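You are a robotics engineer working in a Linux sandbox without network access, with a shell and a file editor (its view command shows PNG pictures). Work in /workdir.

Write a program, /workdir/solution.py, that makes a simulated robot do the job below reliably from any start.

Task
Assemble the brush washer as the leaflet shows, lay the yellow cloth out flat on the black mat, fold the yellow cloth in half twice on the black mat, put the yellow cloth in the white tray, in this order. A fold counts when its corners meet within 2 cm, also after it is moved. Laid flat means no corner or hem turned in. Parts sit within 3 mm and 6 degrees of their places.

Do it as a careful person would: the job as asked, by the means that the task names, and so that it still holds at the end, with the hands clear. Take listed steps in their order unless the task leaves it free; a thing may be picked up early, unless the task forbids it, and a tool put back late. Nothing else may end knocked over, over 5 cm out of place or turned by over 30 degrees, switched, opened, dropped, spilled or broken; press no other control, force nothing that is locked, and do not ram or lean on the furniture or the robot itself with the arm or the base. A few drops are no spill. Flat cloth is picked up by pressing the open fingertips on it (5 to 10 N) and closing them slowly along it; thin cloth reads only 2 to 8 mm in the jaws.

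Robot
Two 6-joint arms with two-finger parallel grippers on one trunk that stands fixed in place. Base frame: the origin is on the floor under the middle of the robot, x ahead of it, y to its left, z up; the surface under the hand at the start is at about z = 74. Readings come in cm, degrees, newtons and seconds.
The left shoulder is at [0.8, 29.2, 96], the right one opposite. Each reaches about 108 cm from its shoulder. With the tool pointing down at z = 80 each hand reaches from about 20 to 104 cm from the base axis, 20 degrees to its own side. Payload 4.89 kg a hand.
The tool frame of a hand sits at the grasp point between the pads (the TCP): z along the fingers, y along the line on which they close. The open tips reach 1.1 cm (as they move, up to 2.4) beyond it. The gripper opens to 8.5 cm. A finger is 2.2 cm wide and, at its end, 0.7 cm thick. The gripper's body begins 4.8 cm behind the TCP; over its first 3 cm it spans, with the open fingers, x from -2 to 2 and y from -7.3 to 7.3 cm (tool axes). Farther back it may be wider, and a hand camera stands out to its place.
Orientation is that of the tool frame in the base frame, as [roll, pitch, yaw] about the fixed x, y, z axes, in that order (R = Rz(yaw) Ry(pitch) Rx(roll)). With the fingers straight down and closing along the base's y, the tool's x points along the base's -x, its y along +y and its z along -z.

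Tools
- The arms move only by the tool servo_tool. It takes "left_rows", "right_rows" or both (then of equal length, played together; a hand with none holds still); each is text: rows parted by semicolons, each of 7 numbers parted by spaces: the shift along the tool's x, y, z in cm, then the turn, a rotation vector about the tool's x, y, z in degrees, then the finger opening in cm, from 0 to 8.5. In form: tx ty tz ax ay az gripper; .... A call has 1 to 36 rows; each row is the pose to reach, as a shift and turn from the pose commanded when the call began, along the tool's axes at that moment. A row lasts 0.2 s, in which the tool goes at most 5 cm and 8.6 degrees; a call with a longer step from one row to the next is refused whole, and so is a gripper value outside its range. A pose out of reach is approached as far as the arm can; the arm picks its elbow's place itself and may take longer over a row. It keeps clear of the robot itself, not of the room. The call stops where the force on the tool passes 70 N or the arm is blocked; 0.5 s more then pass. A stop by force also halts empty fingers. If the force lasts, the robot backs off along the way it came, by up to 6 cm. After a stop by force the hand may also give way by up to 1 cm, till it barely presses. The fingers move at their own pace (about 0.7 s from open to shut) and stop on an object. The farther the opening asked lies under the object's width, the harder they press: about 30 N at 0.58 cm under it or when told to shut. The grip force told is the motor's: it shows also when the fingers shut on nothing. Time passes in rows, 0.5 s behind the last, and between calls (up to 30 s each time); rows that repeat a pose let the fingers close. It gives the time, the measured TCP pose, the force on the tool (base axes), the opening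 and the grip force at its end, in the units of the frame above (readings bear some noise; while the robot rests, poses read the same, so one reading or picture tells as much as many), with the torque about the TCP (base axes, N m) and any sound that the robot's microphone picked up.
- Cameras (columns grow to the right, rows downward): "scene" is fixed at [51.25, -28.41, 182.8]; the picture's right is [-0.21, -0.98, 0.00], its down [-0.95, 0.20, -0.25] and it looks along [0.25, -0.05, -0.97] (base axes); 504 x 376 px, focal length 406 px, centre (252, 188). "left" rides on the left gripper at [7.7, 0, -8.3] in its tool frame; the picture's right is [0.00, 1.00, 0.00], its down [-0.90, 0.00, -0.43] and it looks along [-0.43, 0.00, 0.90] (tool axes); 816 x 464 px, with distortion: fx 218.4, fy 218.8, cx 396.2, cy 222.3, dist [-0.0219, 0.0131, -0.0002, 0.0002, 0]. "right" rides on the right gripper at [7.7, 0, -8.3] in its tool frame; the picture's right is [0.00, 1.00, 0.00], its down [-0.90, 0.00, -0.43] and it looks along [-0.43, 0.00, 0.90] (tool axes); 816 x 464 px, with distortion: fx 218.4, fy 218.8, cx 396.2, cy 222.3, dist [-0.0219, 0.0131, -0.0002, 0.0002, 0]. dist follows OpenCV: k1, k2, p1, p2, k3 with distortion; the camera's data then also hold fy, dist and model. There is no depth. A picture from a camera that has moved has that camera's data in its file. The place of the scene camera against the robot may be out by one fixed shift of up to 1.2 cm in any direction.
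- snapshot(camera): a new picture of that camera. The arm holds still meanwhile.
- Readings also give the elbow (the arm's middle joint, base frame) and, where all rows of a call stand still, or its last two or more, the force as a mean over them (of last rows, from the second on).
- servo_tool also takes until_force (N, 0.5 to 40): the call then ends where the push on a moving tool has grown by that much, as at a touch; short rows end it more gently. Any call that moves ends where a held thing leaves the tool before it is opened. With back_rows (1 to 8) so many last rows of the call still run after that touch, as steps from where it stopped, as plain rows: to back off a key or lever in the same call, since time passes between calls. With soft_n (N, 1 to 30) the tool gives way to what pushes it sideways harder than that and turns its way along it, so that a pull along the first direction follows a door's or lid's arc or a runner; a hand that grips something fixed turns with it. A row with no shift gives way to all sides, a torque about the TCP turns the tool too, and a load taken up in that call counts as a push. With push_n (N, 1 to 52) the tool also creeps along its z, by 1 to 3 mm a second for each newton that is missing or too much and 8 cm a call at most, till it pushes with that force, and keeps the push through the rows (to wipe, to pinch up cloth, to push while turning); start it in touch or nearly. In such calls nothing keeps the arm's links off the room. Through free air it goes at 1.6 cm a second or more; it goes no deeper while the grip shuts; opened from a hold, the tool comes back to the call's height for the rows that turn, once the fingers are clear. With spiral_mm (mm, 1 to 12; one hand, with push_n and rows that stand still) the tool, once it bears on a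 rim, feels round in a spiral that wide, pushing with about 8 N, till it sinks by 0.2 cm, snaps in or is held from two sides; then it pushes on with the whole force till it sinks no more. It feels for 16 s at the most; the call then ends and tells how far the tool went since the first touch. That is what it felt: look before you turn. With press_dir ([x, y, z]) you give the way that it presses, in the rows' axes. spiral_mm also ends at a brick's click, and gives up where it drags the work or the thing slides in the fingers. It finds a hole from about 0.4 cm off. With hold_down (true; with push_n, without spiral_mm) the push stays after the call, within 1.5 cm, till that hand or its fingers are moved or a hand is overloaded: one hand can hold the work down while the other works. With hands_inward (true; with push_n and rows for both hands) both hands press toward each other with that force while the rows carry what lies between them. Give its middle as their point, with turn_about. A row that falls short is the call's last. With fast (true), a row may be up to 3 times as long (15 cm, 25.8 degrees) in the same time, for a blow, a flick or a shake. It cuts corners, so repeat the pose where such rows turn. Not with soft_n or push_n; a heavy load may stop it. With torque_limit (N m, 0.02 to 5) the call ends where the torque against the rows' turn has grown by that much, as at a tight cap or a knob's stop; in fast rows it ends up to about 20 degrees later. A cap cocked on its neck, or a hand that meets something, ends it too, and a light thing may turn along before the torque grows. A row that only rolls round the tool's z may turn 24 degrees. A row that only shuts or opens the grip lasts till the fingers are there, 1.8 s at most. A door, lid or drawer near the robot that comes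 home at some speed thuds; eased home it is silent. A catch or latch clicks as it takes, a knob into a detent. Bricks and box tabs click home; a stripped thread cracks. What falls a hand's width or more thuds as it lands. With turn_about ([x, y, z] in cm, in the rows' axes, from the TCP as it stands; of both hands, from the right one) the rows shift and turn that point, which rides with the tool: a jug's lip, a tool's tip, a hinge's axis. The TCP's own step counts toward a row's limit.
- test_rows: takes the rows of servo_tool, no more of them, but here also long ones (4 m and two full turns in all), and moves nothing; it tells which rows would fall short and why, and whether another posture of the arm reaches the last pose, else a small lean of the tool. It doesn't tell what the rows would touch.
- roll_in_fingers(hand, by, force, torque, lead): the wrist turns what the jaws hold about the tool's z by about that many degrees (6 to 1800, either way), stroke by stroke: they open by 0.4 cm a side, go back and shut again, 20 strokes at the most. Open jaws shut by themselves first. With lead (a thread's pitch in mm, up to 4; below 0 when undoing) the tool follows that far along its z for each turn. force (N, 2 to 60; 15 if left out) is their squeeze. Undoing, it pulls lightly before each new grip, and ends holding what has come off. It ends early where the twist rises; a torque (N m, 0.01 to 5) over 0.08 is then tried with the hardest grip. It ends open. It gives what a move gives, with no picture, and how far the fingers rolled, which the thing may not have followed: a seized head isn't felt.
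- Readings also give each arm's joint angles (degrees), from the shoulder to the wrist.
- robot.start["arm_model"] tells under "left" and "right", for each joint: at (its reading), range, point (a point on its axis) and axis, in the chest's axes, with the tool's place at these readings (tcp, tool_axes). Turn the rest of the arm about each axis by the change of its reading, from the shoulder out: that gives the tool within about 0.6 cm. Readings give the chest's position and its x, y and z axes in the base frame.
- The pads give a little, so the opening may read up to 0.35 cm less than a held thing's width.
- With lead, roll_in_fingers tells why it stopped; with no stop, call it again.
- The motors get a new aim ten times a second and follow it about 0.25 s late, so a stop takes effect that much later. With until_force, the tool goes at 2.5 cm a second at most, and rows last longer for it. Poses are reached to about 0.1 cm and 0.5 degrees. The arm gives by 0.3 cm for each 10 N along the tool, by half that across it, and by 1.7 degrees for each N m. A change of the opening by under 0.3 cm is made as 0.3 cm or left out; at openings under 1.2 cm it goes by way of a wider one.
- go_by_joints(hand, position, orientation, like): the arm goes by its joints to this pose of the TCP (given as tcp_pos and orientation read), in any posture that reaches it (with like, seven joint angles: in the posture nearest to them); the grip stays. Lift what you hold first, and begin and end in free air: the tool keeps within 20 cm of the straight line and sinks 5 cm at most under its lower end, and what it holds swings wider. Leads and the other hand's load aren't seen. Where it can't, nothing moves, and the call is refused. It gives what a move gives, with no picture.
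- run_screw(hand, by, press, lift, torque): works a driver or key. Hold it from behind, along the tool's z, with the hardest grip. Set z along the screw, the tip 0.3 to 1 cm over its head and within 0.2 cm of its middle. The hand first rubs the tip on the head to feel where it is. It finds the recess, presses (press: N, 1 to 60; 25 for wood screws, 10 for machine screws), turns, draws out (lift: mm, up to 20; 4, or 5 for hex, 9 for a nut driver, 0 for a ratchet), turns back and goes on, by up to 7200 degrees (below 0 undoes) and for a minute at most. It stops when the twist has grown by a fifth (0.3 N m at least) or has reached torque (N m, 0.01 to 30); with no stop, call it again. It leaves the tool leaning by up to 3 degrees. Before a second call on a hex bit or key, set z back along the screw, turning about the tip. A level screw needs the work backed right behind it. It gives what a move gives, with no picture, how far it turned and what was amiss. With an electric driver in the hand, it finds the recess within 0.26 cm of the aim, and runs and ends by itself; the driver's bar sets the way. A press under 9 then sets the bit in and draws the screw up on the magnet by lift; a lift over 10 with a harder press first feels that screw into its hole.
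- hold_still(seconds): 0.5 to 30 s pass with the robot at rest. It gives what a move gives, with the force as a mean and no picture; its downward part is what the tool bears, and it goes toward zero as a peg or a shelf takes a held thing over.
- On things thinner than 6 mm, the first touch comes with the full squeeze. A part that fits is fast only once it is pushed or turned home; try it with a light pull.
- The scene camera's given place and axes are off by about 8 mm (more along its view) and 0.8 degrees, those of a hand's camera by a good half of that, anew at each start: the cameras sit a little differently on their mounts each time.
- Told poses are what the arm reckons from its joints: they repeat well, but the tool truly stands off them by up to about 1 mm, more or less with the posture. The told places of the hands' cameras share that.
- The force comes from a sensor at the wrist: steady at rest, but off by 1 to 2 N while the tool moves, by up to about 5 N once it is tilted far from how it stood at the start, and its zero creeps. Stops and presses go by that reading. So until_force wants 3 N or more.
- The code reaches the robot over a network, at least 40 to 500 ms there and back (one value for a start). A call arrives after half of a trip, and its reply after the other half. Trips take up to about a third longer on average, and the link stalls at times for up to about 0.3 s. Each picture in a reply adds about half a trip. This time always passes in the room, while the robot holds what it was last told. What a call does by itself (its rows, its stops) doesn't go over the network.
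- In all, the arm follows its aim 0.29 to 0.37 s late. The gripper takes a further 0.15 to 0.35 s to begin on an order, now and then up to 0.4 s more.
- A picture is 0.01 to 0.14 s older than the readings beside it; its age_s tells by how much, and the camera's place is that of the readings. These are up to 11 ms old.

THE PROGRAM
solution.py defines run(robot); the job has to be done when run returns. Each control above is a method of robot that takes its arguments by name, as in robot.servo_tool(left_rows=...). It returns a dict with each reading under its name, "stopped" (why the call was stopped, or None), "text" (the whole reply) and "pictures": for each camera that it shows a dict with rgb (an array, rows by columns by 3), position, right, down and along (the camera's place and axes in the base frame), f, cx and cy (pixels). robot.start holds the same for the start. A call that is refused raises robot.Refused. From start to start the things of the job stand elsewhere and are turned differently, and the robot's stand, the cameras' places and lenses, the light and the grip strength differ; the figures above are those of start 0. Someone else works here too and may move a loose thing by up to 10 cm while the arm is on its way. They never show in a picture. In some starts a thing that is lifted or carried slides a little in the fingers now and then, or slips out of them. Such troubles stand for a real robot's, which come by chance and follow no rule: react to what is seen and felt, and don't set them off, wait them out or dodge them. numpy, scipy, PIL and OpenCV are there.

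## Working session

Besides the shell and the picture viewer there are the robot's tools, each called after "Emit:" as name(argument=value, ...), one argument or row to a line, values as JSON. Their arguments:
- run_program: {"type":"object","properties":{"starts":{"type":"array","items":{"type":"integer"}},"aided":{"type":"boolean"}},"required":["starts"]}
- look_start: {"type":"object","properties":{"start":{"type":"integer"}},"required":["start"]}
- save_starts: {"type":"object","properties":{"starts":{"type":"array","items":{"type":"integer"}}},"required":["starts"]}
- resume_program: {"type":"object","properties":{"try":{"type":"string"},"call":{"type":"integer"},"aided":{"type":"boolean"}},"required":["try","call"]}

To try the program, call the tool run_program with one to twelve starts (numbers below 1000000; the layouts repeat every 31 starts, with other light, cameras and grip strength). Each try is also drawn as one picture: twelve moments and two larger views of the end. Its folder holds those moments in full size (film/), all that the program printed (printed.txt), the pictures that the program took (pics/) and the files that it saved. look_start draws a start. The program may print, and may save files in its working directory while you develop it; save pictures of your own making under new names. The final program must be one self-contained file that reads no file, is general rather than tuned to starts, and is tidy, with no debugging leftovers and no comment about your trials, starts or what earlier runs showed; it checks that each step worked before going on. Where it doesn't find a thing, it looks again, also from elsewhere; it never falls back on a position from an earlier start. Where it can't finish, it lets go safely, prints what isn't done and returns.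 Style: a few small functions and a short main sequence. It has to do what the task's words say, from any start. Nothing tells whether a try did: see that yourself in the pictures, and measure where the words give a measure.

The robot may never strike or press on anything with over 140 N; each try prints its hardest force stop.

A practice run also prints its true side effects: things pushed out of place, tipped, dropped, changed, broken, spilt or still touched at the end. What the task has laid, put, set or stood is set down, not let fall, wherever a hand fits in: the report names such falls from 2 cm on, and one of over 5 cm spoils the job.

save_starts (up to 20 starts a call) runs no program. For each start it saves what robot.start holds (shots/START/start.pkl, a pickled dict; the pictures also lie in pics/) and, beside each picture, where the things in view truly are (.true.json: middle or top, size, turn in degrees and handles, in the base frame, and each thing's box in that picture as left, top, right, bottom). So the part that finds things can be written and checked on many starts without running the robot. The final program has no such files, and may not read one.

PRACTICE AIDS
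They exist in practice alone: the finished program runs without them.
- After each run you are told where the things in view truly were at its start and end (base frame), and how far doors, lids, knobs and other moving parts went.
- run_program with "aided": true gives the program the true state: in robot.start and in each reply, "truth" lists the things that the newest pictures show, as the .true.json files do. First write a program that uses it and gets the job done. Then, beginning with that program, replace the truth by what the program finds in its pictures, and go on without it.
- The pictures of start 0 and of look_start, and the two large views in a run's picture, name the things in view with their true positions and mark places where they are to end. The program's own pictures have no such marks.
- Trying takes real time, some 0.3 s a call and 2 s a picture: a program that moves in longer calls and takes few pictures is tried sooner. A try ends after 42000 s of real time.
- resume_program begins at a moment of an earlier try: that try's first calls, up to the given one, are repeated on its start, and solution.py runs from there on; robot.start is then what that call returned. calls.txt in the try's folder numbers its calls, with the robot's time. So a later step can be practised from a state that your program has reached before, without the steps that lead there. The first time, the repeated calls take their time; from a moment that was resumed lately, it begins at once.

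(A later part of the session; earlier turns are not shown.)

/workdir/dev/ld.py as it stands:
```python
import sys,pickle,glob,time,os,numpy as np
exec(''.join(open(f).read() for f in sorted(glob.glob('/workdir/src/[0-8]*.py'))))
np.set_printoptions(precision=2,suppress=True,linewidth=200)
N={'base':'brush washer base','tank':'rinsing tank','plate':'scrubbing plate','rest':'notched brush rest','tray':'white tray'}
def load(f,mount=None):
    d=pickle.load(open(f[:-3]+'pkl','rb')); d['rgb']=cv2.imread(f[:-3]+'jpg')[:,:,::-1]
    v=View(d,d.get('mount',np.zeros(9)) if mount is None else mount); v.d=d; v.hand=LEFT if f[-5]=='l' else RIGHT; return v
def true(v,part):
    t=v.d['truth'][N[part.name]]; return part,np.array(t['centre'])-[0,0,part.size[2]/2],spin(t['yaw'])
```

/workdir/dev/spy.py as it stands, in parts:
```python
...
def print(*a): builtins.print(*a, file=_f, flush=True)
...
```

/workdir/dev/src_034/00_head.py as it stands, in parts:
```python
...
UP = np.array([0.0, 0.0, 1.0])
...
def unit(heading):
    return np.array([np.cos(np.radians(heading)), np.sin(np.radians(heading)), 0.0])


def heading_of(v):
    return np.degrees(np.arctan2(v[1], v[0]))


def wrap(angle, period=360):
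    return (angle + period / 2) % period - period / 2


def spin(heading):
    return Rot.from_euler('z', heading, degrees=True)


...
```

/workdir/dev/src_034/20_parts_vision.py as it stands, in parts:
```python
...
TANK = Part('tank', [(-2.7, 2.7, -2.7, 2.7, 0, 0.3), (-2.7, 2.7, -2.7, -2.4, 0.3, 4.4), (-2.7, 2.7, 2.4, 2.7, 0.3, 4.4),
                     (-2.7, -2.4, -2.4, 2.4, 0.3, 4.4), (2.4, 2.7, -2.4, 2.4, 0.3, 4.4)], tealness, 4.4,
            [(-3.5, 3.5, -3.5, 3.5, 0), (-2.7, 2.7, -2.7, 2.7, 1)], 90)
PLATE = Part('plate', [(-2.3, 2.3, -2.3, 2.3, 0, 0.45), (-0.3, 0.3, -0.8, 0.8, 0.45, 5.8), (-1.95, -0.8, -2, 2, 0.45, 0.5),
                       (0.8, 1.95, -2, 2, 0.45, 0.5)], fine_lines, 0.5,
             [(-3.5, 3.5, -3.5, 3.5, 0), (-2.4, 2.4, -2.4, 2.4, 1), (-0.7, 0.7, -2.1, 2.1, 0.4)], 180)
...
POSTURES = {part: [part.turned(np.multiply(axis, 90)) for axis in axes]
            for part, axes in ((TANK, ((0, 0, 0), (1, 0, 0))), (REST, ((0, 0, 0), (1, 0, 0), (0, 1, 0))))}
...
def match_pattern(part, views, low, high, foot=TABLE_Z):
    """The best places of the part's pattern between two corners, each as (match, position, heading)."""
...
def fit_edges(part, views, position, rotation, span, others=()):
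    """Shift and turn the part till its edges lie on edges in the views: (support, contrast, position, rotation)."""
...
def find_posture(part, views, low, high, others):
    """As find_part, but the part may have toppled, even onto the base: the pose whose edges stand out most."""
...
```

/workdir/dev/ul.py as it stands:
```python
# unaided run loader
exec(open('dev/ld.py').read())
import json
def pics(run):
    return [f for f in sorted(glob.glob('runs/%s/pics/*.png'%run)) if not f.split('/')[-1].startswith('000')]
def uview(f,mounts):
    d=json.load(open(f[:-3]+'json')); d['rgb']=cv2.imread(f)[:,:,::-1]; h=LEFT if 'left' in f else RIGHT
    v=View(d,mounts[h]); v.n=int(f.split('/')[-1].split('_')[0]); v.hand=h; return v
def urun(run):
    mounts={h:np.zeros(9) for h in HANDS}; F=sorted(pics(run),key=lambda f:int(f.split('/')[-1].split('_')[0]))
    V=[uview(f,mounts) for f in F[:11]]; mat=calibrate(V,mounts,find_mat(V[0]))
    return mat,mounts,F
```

View /workdir/viz/a.png

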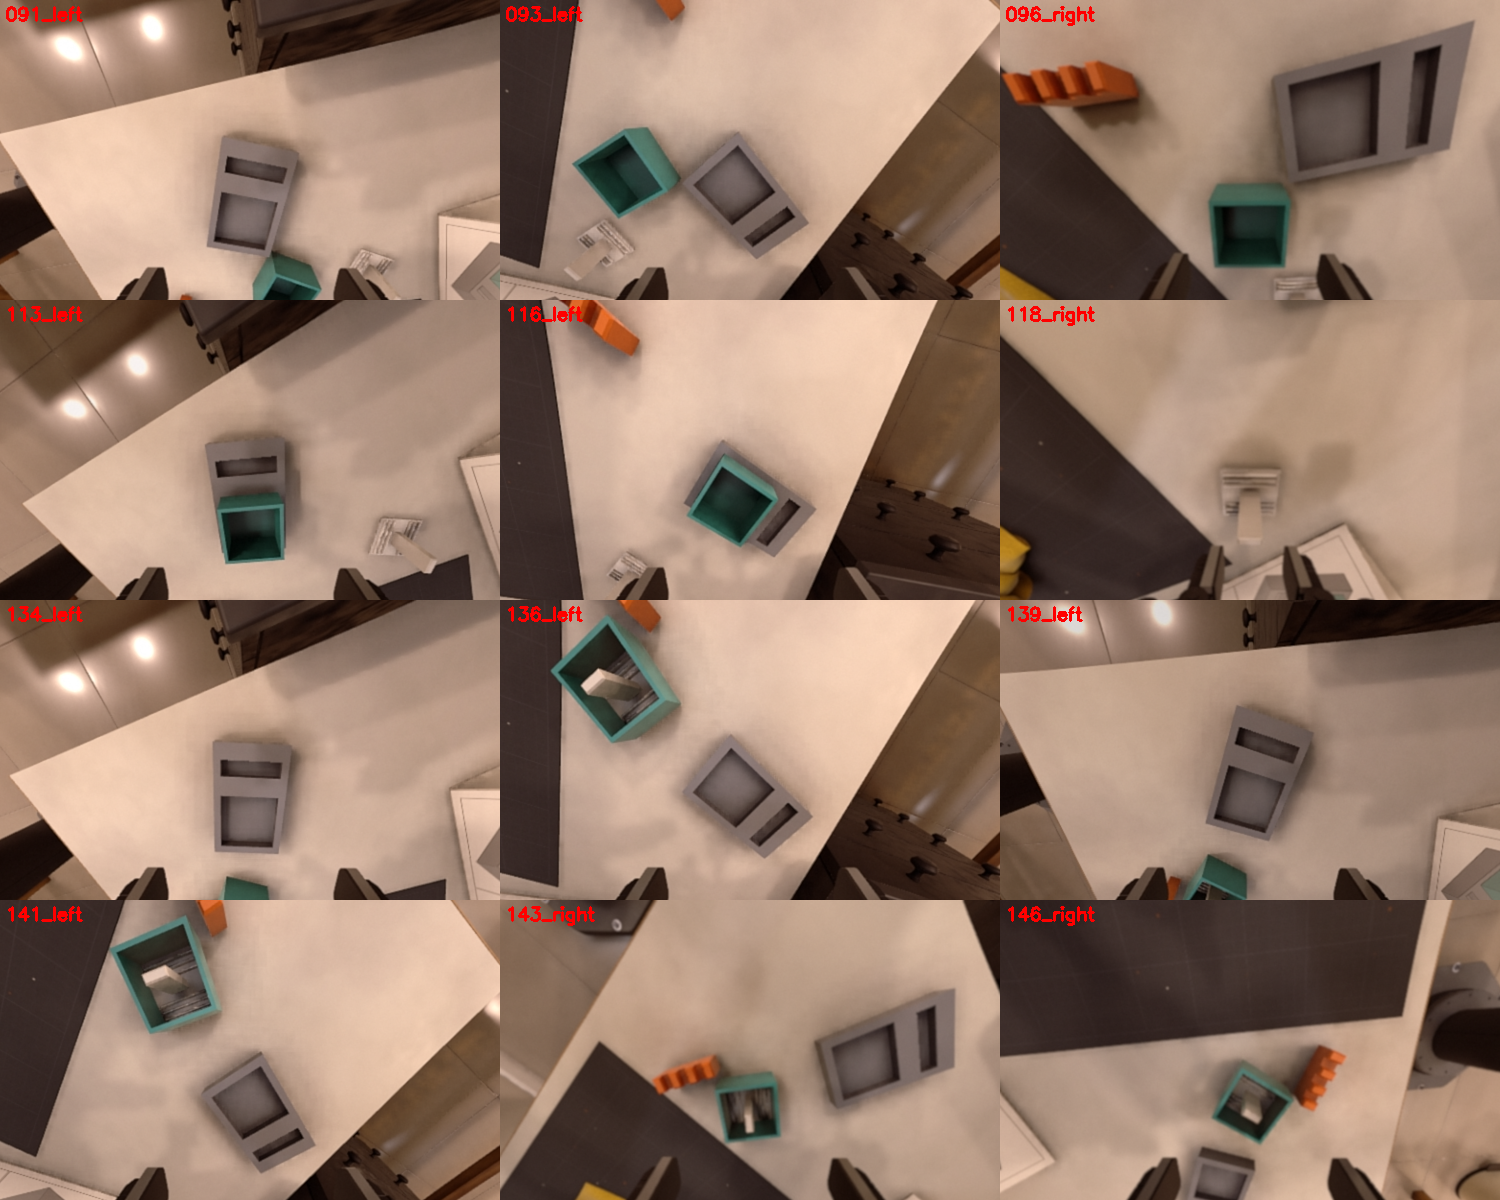

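```bash
cd /workdir; cat dev/ulooks.py; cat runs/036_start112/printed.txt; cat > dev/t93.py <<'E'
exec(open('dev/ul.py').read())
mat,mounts,F=urun('036_start93'); print(mat)
V={v.n:v for v in (uview(f,mounts) for f in F)}
ns=sorted(n for n in V if n>=134)
print(ns[:40])
low,high=mat[:2]+(-26,10),mat[:2]+(21.5,54)
for a,b in [(139,141),(143,146),(148,150),(153,155),(157,160)]:
    vs=[V[a],V[b]]
    m=match_pattern(TANK,vs,low,high); print(a,b,[(round(x[0],2),x[1],x[2]) for x in m[:2]])
    c,p,r=find_posture(TANK,vs,low,high,[]); print('   posture',round(c,2),p,None if r is None else r.as_rotvec(degrees=True))
E
python3 dev/t93.py
```

```text
exec(open('dev/ul.py').read())
run=sys.argv[1]; a,b=(int(x) for x in sys.argv[2:4]) if len(sys.argv)>2 else (0,99)
mat,mounts,F=urun(run); L=[l.split() for l in open('runs/%s/calls.txt'%run) if l[0].isdigit() and 'snapshot' in l]
ims=[]; m=at_height(mat,MAT_Z); k=0
for f,l in list(zip(F,L))[11:]:
    d=json.load(open(f[:-3]+'json'))
    if 'right' not in f or d['position'][2]<106 or abs(d['right'][1])<0.98: continue
    v=uview(f,mounts)
    try: s=Shape(silhouette(v,at_height(v.eye,MAT_Z)+(2,0,0),28))
    except Failed: continue
    k+=1
    if not a<k<=b: continue
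    print(k,'#%s t%s'%(l[0],l[1][:-2]),'share %.2f'%s.share,'sides',s.sides.round(1),'miss',s.missing.round(1) if s.share>.85 else '')
    plan=Plan(m[:2]-(23,21),m[:2]+(21,25),74.35,0.18); im=plan.draw(v)[0][::-1,::-1]; im=np.clip(im*(210/np.percentile(im[...,0],95)),0,255).astype(np.uint8).copy()
    cv2.putText(im,'%d #%s %.2f'%(k,l[0],s.share),(3,12),0,0.45,(0,255,0),1); ims.append(im[:244,:255])
while len(ims)%6: ims.append(ims[0]*0)
cv2.imwrite('viz/a.png',np.vstack([np.hstack(ims[i:i+6]) for i in range(0,len(ims),6)])[:,:,::-1])
The fold is not neat; the cloth is opened again.
Trying again: the cloth could not be pinched up
The fold is not neat; the cloth is opened again.
Trying again: the fingers did not catch every layer
Trying again: the fingers did not catch both hems in one crease
The fold is not neat; the cloth is opened again.
The job is not done: the cloth is not laid flat and folded
[ 78.93 -32.65   0.04]
[134, 136, 139, 141, 143, 146, 148, 150, 153, 155, 157, 160, 162, 164, 167, 169, 171, 173, 176, 178, 180, 182, 185, 187, 189, 191, 194, 196, 198, 200, 203, 205, 207, 209, 212, 214, 216, 218, 220, 223]
139 141 [(np.float32(0.35), array([73.43, -5.3 , 74.  ]), 55)]
   posture 0.6 [73.47 -5.38 74.  ] [  -0.     -0.   -127.15]
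143 146 []
   posture 0.52 [73.43 -5.38 74.  ] [ 0.   0.  54.6]
148 150 [(np.float32(0.42), array([71.93, -4.25, 74.  ]), 50)]
   posture 0.58 [73.09 -5.22 74.  ] [  -0.     -0.   -127.06]
153 155 [(np.float32(0.32), array([75.98, -4.1 , 74.  ]), 80)]
   posture 0.31 [76.21 -3.19 76.7 ] [ 88.87 -16.7  -16.7 ]
157 160 [(np.float32(0.37), array([72.53, -8.3 , 74.  ]), 10), (np.float32(0.33), array([74.33, -4.25, 74.  ]), 55)]
   posture 0.59 [73.66 -5.33 74.  ] [ 0.    0.   52.45]
```

```bash
cd /workdir; python3 dev/ulooks.py 036_start112 0 60
```

```text
1 #83 t194 share 0.32 sides [17.2 21.7  9.1 21.4] miss 
2 #97 t218 share 0.44 sides [22.4  4.8 30.8 40.3] miss 
3 #125 t280 share 1.02 sides [29.3 29.6 29.9 29.9] miss [-0.1  0.4  0.6  1.3]
4 #137 t307 share 1.03 sides [29.4 29.4 30.1 29.9] miss [-0.1  0.4  0.2  0.8]
5 #143 t322 share 1.03 sides [29.7 29.5 30.  29.8] miss [-0.   0.4  0.1  0.5]
6 #149 t336 share 1.03 sides [29.7 29.5 30.  29.7] miss [-0.   0.5  0.1  0.6]
7 #151 t338 share 1.03 sides [29.7 29.5 30.  29.7] miss [-0.   0.5  0.   0.6]
8 #161 t355 share 1.02 sides [29.5 29.4 30.1 29.7] miss [-0.   0.7  0.2  0.7]
9 #163 t357 share 1.02 sides [29.6 29.4 30.  29.7] miss [0.  0.8 0.1 0.6]
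10 #170 t372 share 1.02 sides [29.5 29.4 30.1 29.7] miss [-0.   0.3  0.2  0.6]
11 #185 t410 share 0.51 sides [29.9 15.  29.8 14.4] miss 
12 #212 t468 share 0.27 sides [17.  15.2 15.1 14.7] miss 
13 #214 t470 share 0.27 sides [17.  15.2 15.1 14.8] miss 
14 #232 t508 share 0.82 sides [28.4 20.5 31.3 29.8] miss 
15 #234 t511 share 0.83 sides [28.3 20.6 31.3 29.9] miss 
16 #249 t535 share 0.70 sides [19.3 20.4 31.9 32.3] miss 
17 #251 t538 share 0.70 sides [19.6 19.6 31.9 32.4] miss 
18 #270 t583 share 0.96 sides [29.7 26.3 29.5 30. ] miss [ 0.5  0.5  2.1 -0.1]
19 #277 t598 share 0.96 sides [29.7 26.  29.6 29.9] miss [0.4 0.5 0.3 0.4]
20 #296 t642 share 1.01 sides [29.5 29.4 29.5 29.8] miss [0.6 0.8 0.5 1.2]
21 #313 t681 share 0.94 sides [29.5 27.8 28.9 27.4] miss [0.5 0.8 0.4 0.2]
22 #315 t683 share 1.00 sides [29.6 29.8 28.8 29.4] miss [0.4 0.8 0.5 1.1]
23 #325 t710 share 0.94 sides [29.6 27.7 29.5 27.1] miss [ 0.3  0.5  0.3 -0.2]
24 #327 t712 share 1.01 sides [29.7 29.6 29.6 29. ] miss [0.4 0.4 0.6 0.1]
25 #334 t726 share 0.94 sides [29.7 27.6 29.4 26.9] miss [ 0.3  0.5  0.2 -0.1]
26 #336 t729 share 1.01 sides [29.8 29.7 29.4 29.1] miss [0.4 0.6 0.4 0.2]
27 #374 t782 share 0.95 sides [29.7 27.9 29.4 27.2] miss [ 0.5  0.5  0.2 -0.2]
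28 #376 t784 share 1.01 sides [29.6 29.7 29.3 29. ] miss [0.4 0.5 0.4 0.3]
29 #418 t857 share 1.02 sides [29.7 29.9 29.3 29.6] miss [0.6 0.5 1.2 0.7]
30 #435 t896 share 1.01 sides [29.4 29.6 29.5 29.5] miss [0.3 0.4 1.  0.9]
31 #445 t923 share 1.02 sides [29.2 29.7 29.7 29.6] miss [0.4 0.4 0.8 0.6]
32 #451 t937 share 1.02 sides [29.2 29.9 29.7 29.4] miss [0.4 0.4 0.3 0.4]
33 #469 t981 share 1.02 sides [29.7 29.7 29.4 29.7] miss [0.5 0.3 0.1 0.8]
34 #476 t996 share 1.01 sides [29.5 29.6 29.5 29.2] miss [0.5 0.3 0.3 0.1]
35 #478 t998 share 1.02 sides [29.5 29.6 29.5 29.8] miss [0.5 0.2 0.3 0.7]
36 #489 t1016 share 1.00 sides [29.7 29.4 29.3 28.9] miss [ 0.4  0.6  0.1 -0. ]
37 #491 t1018 share 1.02 sides [29.7 29.7 29.3 29.7] miss [0.5 0.6 0.2 0.7]
38 #497 t1033 share 1.00 sides [29.6 29.4 29.6 28.6] miss [ 0.5  0.5  0.3 -0.2]
39 #499 t1036 share 1.02 sides [29.4 29.3 29.8 29.8] miss [0.3 0.4 0.2 0.7]
40 #505 t1051 share 0.97 sides [29.4 28.9 29.5 27.9] miss [ 0.5  0.6  0.1 -0.3]
41 #507 t1053 share 1.02 sides [29.4 29.4 29.6 29.9] miss [0.5 0.6 0.2 0.6]
42 #522 t1091 share 0.52 sides [31.6 14.8 30.1 14.6] miss 
43 #540 t1135 share 0.97 sides [30.4 29.9 27.4 29.3] miss [2.3 0.3 1.8 2.3]
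44 #557 t1174 share 1.01 sides [29.6 29.7 29.3 29.5] miss [ 0.8  0.4  0.3 -0.3]
45 #563 t1188 share 1.02 sides [29.8 29.7 29.4 29.5] miss [ 1.1  0.3  0.3 -0.2]
46 #569 t1203 share 1.03 sides [29.9 29.7 29.5 29.6] miss [ 1.1  0.3  0.3 -0.3]
47 #579 t1220 share 1.03 sides [29.9 29.7 29.5 29.6] miss [ 1.1  0.4  0.2 -0.2]
48 #593 t1257 share 0.52 sides [29.8 14.7 29.8 15.1] miss 
49 #606 t1284 share 0.48 sides [29.6 14.6 26.8 14.8] miss 
50 #631 t1345 share 0.46 sides [26.4 14.7 26.8 15.1] miss 
51 #648 t1386 share 0.65 sides [26.5 11.1 33.1 32.3] miss 
52 #663 t1413 share 0.81 sides [32.  18.3 28.8 29.4] miss 
53 #682 t1458 share 1.00 sides [29.3 29.4 29.6 29.9] miss [0.4 0.5 2.  0. ]
54 #684 t1460 share 1.00 sides [29.2 29.5 29.6 29.8] miss [0.4 0.6 1.9 0. ]
```

View /workdir/viz/a.png

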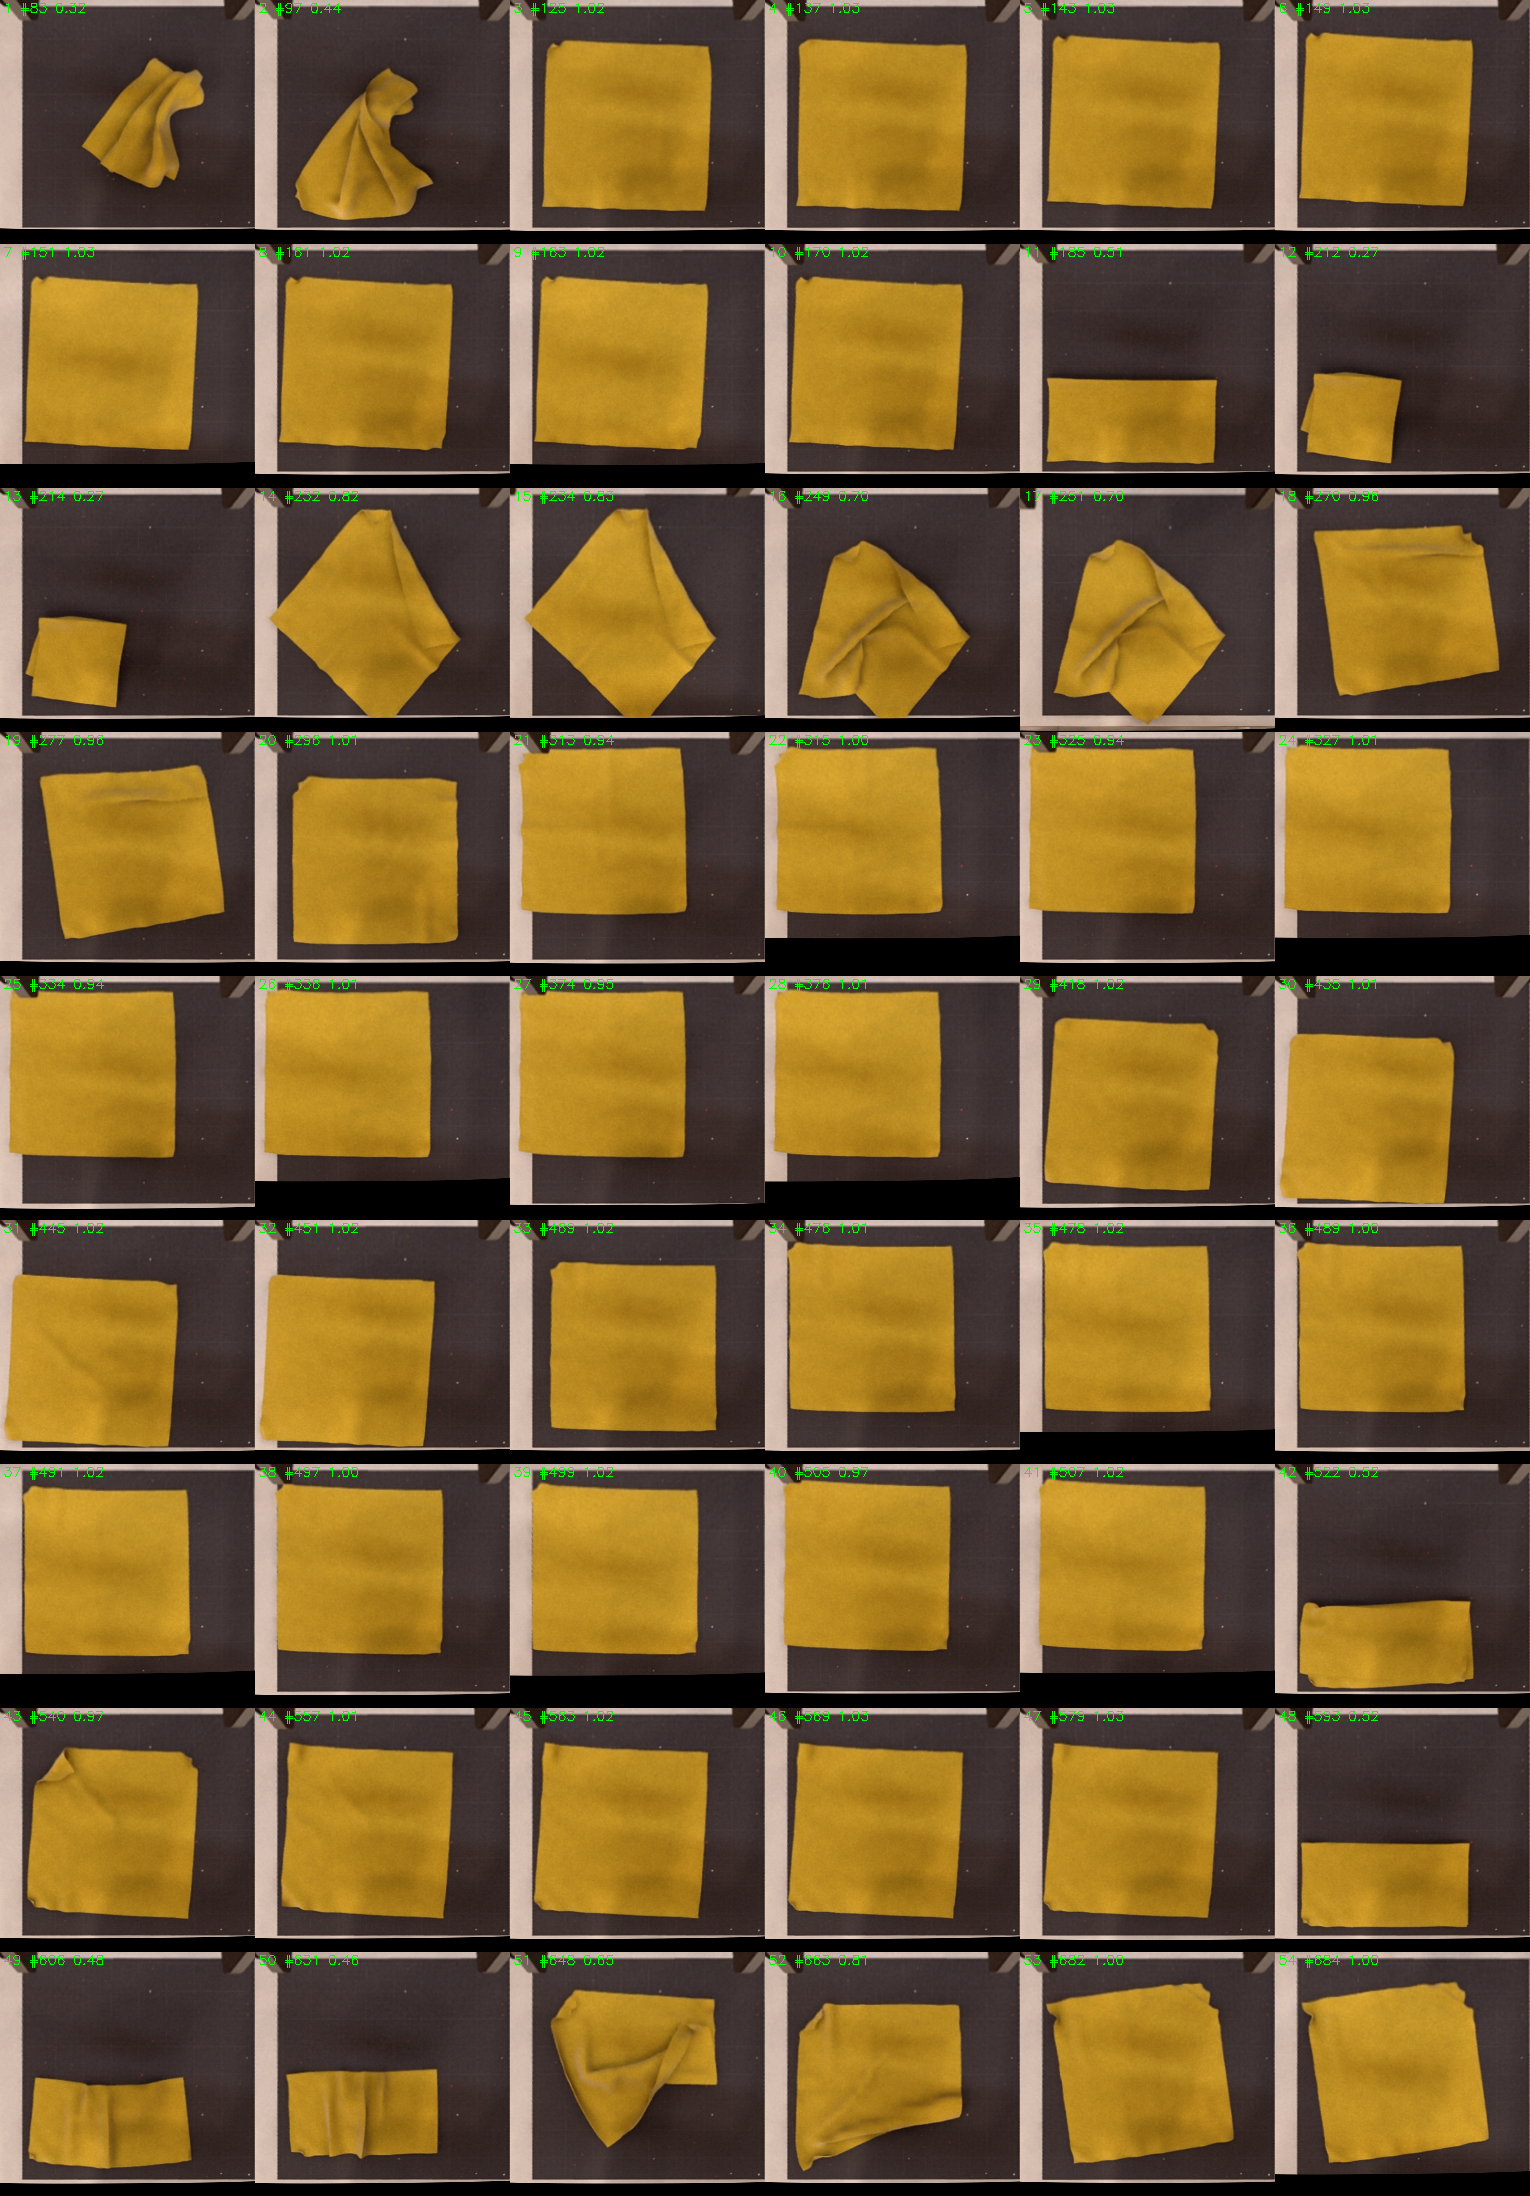

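```bash
cd /workdir; ls runs/036_start101/film runs/036_start101/pics | tail -32 | tr '\n' ' '; tail -42 runs/036_start101/calls.txt | tr '\n' ';'; python3 - <<'E'
import cv2,numpy as np,glob
ims=[]
for s in (101,118,123,94):
    F=sorted(glob.glob('runs/036_start%d/pics/*right.png'%s),key=lambda f:int(f.split('/')[-1].split('_')[0]))
    for f in F[-3:]:
        im=cv2.resize(cv2.imread(f)[:300,216:576],None,fx=1.4,fy=1.4,interpolation=cv2.INTER_CUBIC)
        cv2.putText(im,'%d %s'%(s,f.split('/')[-1]),(5,20),0,0.6,(0,0,255),2); ims.append(im)
cv2.imwrite('viz/a.png',np.vstack([np.hstack(ims[i:i+3]) for i in range(0,12,3)]))
E
```

```text
228_left.json 228_left.png 229_right.json 229_right.png 245_right.json 245_right.png 247_right.json 247_right.png 258_left.json 258_left.png 260_left.json 260_left.png 269_right.json 269_right.png 275_right.json 275_right.png 277_right.json 277_right.png 286_right.json 286_right.png 288_right.json 288_right.png 291_right.json 291_right.png 293_right.json 293_right.png 295_right.json 295_right.png 307_right.json 307_right.png 309_right.json 309_right.png 230 563.8 s servo_tool;231 564.0 s snapshot;232 567.4 s servo_tool;233 567.6 s snapshot;234 569.8 s servo_tool;235 571.5 s servo_tool;236 572.9 s servo_tool;237 574.4 s servo_tool;238 576.3 s servo_tool;239 578.1 s servo_tool;240 580.0 s servo_tool;241 583.3 s servo_tool;242 583.5 s snapshot;243 586.9 s servo_tool;244 587.1 s snapshot;245 591.1 s servo_tool;246 591.3 s snapshot;247 595.3 s servo_tool;248 595.5 s snapshot;249 602.1 s servo_tool;250 602.3 s snapshot;251 604.5 s servo_tool;252 606.2 s servo_tool;253 607.7 s servo_tool;254 611.9 s servo_tool;255 613.1 s servo_tool;256 621.3 s servo_tool;257 622.5 s servo_tool;258 625.0 s servo_tool;259 626.7 s servo_tool;260 631.2 s servo_tool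;261 631.4 s snapshot;262 634.6 s servo_tool;263 634.8 s snapshot;264 637.0 s servo_tool;265 638.6 s servo_tool;266 640.1 s servo_tool;267 641.6 s servo_tool;268 643.5 s servo_tool;269 645.3 s servo_tool;270 647.2 s servo_tool;271 650.5 s servo_tool;
```

View /workdir/viz/a.png

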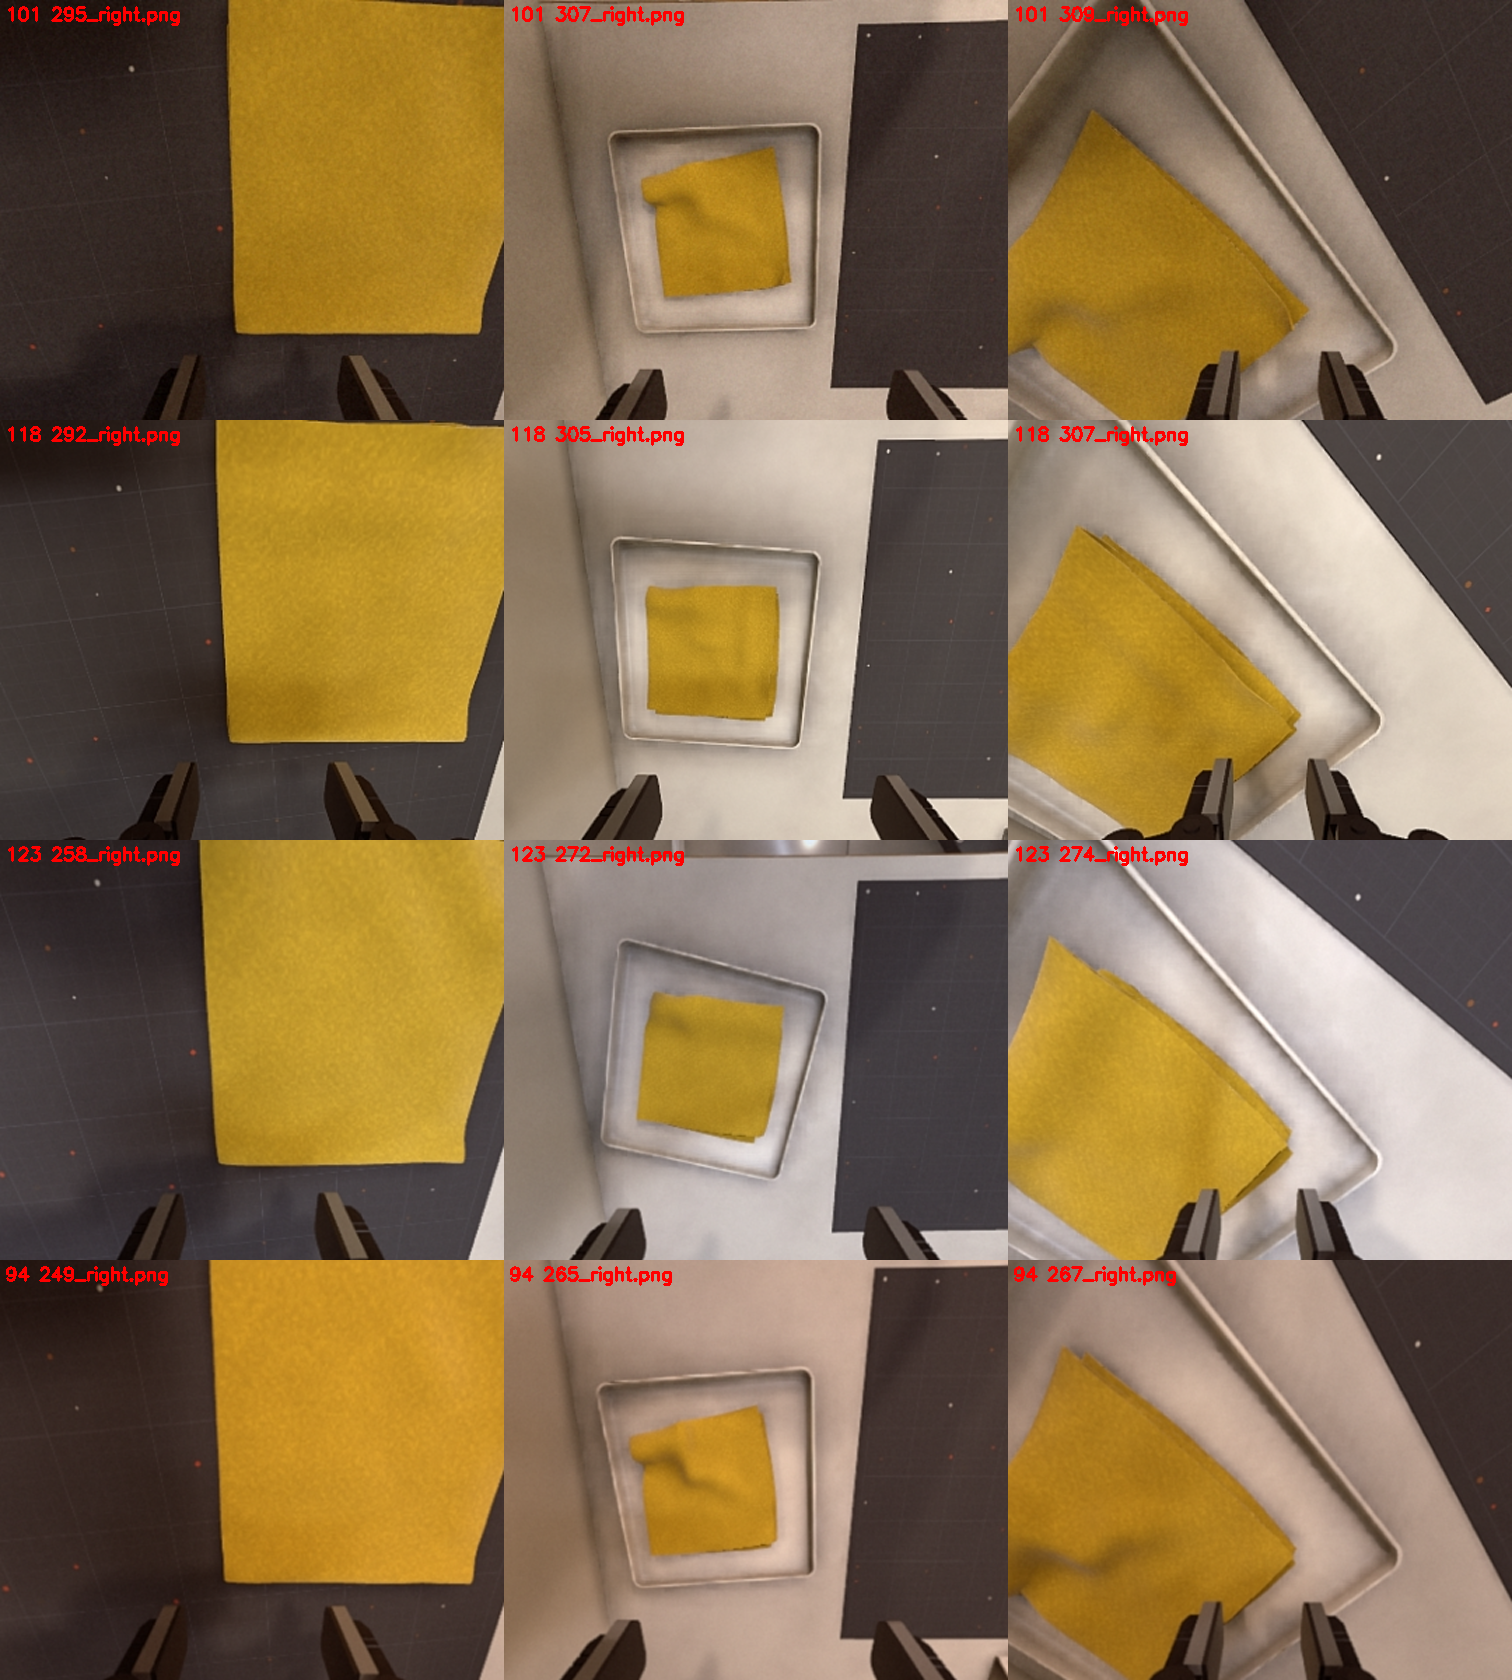

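View /workdir/runs/036_start101/film.png

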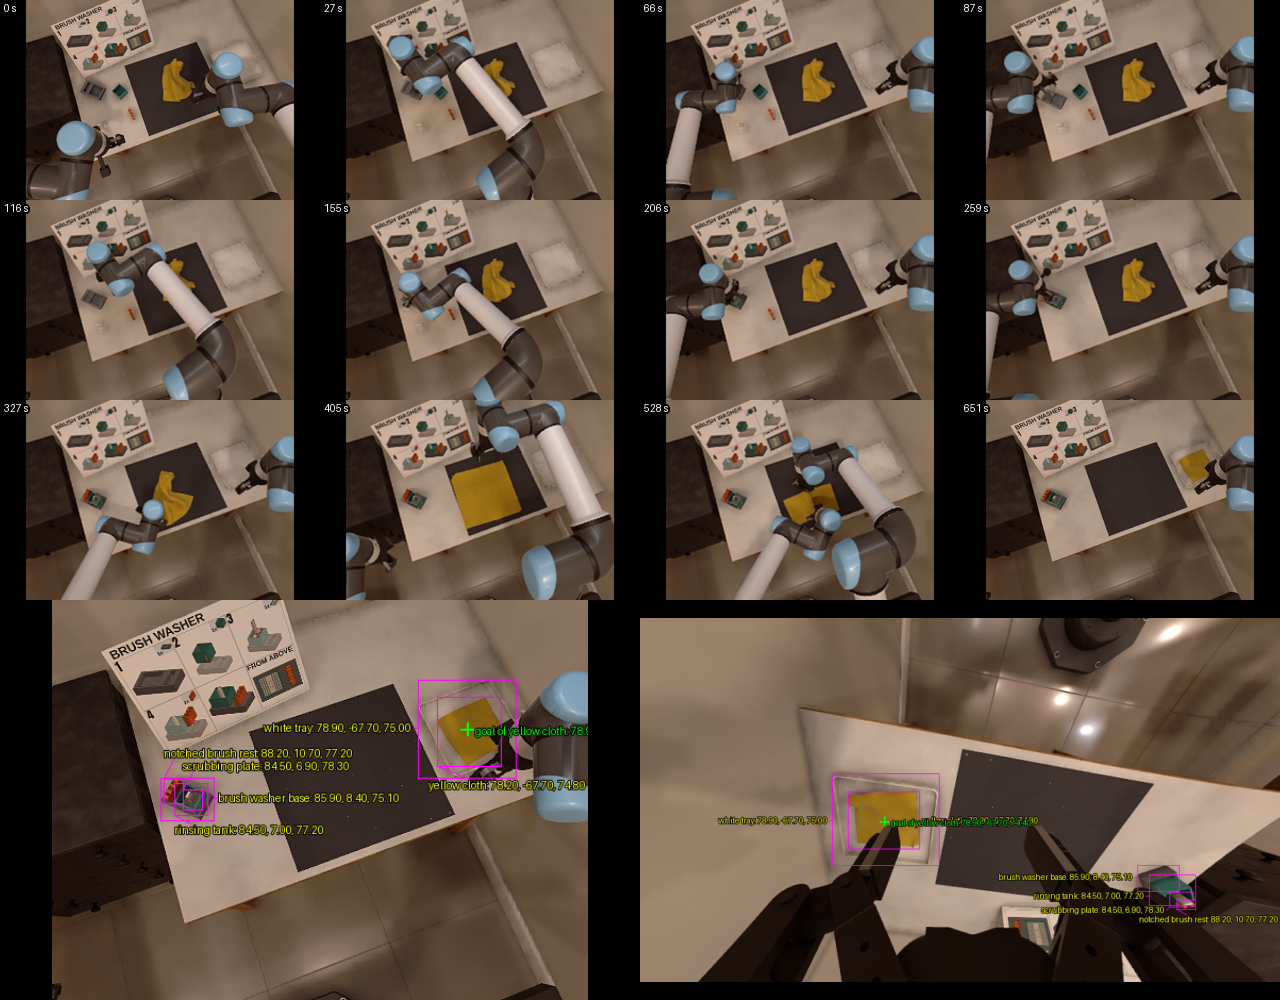

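```bash
cd /workdir; cp -r src dev/src_036; ls -t dev/*.py | head -50 | tr '\n' ' '; cat dev/sub.py; cat > dev/t93.py <<'E'
exec(open('dev/ul.py').read())
mat,mounts,F=urun('036_start93')
V={v.n:v for v in (uview(f,mounts) for f in F)}
ns=sorted(n for n in V if n>=139)[:40]
low,high=mat[:2]+(-26,10),mat[:2]+(21.5,54)
old=tealness
def closed(n):
    return lambda rgb: cv2.morphologyEx(old(rgb), cv2.MORPH_CLOSE, np.ones((n, n)))
pairs=list(zip(ns[::2],ns[1::2]))[:14]+[(91,93),(76,78),(81,83)]
for a,b in pairs:
    vs=[V[a],V[b]]; out=[]
    for sh in (old,closed(17),closed(25),closed(33)):
        for s in [TANK]+[p[0] for p in POSTURES[TANK]]: s.shade=sh
        c,p,r=find_posture(TANK,vs,np.array([73.4,-5.3])-12,np.array([73.4,-5.3])+12,[])
        out.append('%.2f %s %s'%(c,None if p is None else p.round(1), '' if r is None else '%4.0f'%wrap(heading_of(r.apply(unit(0))),90)))
    print(a,b,' | '.join(out))
    if p is not None and abs(p[2]-74)<.1:
        print('      plate',[np.round(fit_edges(PLATE,vs,p+0.3*UP,r*spin(t),0.15,[(TANK,p,r)])[:2],2) for t in (0,90)],[round(wrap(heading_of((r*spin(t)).apply(unit(0))),180)) for t in (0,90)])
E
python3 dev/t93.py
```

```text
dev/t93.py dev/uridge.py dev/ulooks.py dev/ul.py dev/solution_036.py dev/expL.py dev/r10.py dev/prefold.py dev/mock3.py dev/expK.py dev/trC.py dev/t_pk.py dev/t_tip.py dev/r9.py dev/wf.py dev/nose.py dev/t_tray3.py dev/t_tray2.py dev/t_top5.py dev/t_top4.py dev/t_top3.py dev/t_top2.py dev/t_top.py dev/t_right.py dev/t_plate.py dev/t_parts.py dev/t_cand.py dev/t_cal.py dev/expJ.py dev/r8.py dev/expI.py dev/mock2.py dev/expH.py dev/sub.py dev/plan.py dev/expG.py dev/r7.py dev/r6.py dev/r5.py dev/expF.py dev/r4.py dev/r3.py dev/expE.py dev/expD.py dev/r2.py dev/r1.py dev/expC.py dev/expB.py dev/expA.py dev/trA.py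 def sub(f, a, b):
    f = [g for g in __import__('glob').glob('/workdir/src/%s*.py' % f)][0]
    s = open(f).read(); assert s.count(a) == 1, (f, a, s.count(a)); open(f, 'w').write(s.replace(a, b))
def between(f, a, z, b):
    f = [g for g in __import__('glob').glob('/workdir/src/%s*.py' % f)][0]
    s = open(f).read(); assert s.count(a) == 1, (f, a, s.count(a)); i = s.index(a); j = s.index(z, i) if z else len(s); open(f, 'w').write(s[:i] + b + s[j:])
139 141 0.60 [73.5 -5.4 74. ]  -37 | 0.68 [73.5 -5.4 74. ]  -37 | 0.88 [73.5 -5.4 74. ]  -37 | 0.88 [73.5 -5.4 74. ]  -37
      plate [array([0.79, 0.57]), array([0.46, 0.44])] [53, -37]
143 146 0.52 [73.4 -5.4 74. ]  -35 | 0.61 [73.4 -5.4 74. ]  -35 | 0.81 [73.4 -5.4 74. ]  -35 | 0.81 [73.4 -5.4 74. ]  -35
      plate [array([0.48, 0.5 ]), array([0.44, 0.46])] [55, -35]
148 150 0.58 [73.1 -5.2 74. ]  -37 | 0.62 [73.4 -5.5 74. ]  -37 | 0.85 [73.4 -5.5 74. ]  -37 | 0.86 [73.4 -5.5 74. ]  -37
      plate [array([0.46, 0.46]), array([0.32, 0.39])] [53, -37]
153 155 0.30 [76.2 -3.7 76.7]  -21 | 0.56 [73.5 -5.5 74. ]  -37 | 0.84 [73.5 -5.5 74. ]  -37 | 0.85 [73.5 -5.5 74. ]  -37
      plate [array([0.54, 0.55]), array([0.31, 0.43])] [53, -37]
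157 160 0.59 [73.7 -5.3 74. ]  -37 | 0.75 [73.7 -5.3 74. ]  -37 | 0.86 [73.7 -5.3 74. ]  -37 | 0.86 [73.7 -5.3 74. ]  -37
      plate [array([0.63, 0.52]), array([0.4 , 0.38])] [53, -37]
162 164 0.54 [73.4 -5.4 74. ]  -36 | 0.66 [73.4 -5.4 74. ]  -36 | 0.85 [73.4 -5.4 74. ]  -36 | 0.85 [73.4 -5.4 74. ]  -36
      plate [array([0.43, 0.49]), array([0.33, 0.44])] [54, -36]
167 169 0.47 [78.  -9.5 76.7]   44 | 0.48 [78.  -9.5 76.7]   44 | 0.48 [78.  -9.5 76.7]   44 | 0.48 [78.  -9.5 76.7]   44
171 173 0.50 [74.8 -2.5 76.7]  -37 | 0.55 [74.8 -2.5 76.7]  -37 | 0.67 [73.5 -5.4 74. ]  -37 | 0.68 [73.5 -5.4 74. ]  -37
      plate [array([0.78, 0.6 ]), array([0.44, 0.42])] [53, -37]
176 178 0.50 [71.9 -3.1 76.7]  -37 | 0.64 [73.5 -5.4 74. ]  -37 | 0.85 [73.5 -5.4 74. ]  -37 | 0.85 [73.5 -5.4 74. ]  -37
      plate [array([0.8 , 0.61]), array([0.38, 0.42])] [53, -37]
180 182 0.54 [73.6 -5.5 74. ]  -36 | 0.63 [73.6 -5.5 74. ]  -36 | 0.84 [73.6 -5.5 74. ]  -36 | 0.84 [73.6 -5.5 74. ]  -36
      plate [array([0.45, 0.49]), array([0.33, 0.42])] [54, -36]
185 187 0.56 [73.4 -5.5 74. ]  -38 | 0.62 [73.4 -5.5 74. ]  -38 | 0.86 [73.4 -5.5 74. ]  -38 | 0.86 [73.4 -5.5 74. ]  -38
      plate [array([0.5 , 0.48]), array([0.38, 0.39])] [52, -38]
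189 191 0.52 [73.5 -5.4 74. ]  -37 | 0.61 [73.5 -5.4 74. ]  -37 | 0.82 [73.5 -5.4 74. ]  -37 | 0.82 [73.5 -5.4 74. ]  -37
      plate [array([0.44, 0.5 ]), array([0.41, 0.46])] [53, -37]
194 196 0.31 [75.6 -6.1 74. ]  -44 | 0.34 [74.9 -6.5 74. ]  -28 | 0.81 [73.5 -5.5 74. ]  -37 | 0.81 [73.5 -5.5 74. ]  -37
      plate [array([0.54, 0.54]), array([0.3 , 0.42])] [53, -37]
198 200 0.59 [73.7 -5.4 74. ]  -37 | 0.75 [73.7 -5.4 74. ]  -37 | 0.87 [73.7 -5.4 74. ]  -37 | 0.87 [73.7 -5.4 74. ]  -37
      plate [array([0.72, 0.5 ]), array([0.44, 0.38])] [53, -37]
91 93 0.89 [81.  -3.8 74. ]  -34 | 0.91 [81.  -3.8 74. ]  -34 | 0.91 [81.  -3.8 74. ]  -34 | 0.91 [81.  -3.8 74. ]  -34
      plate [array([0.19, 0.3 ]), array([0.42, 0.43])] [56, -34]
76 78 0.88 [81.  -3.8 74. ]  -34 | 0.89 [81.  -3.8 74. ]  -34 | 0.89 [81.  -3.8 74. ]  -34 | 0.89 [81.  -3.8 74. ]  -34
      plate [array([0.23, 0.31]), array([0.22, 0.31])] [56, -34]
81 83 0.83 [80.9 -3.8 74. ]  -33 | 0.86 [80.9 -3.8 74. ]  -33 | 0.87 [80.9 -3.8 74. ]  -33 | 0.87 [80.9 -3.8 74. ]  -33
      plate [array([0.16, 0.3 ]), array([0.27, 0.36])] [57, -33]
```

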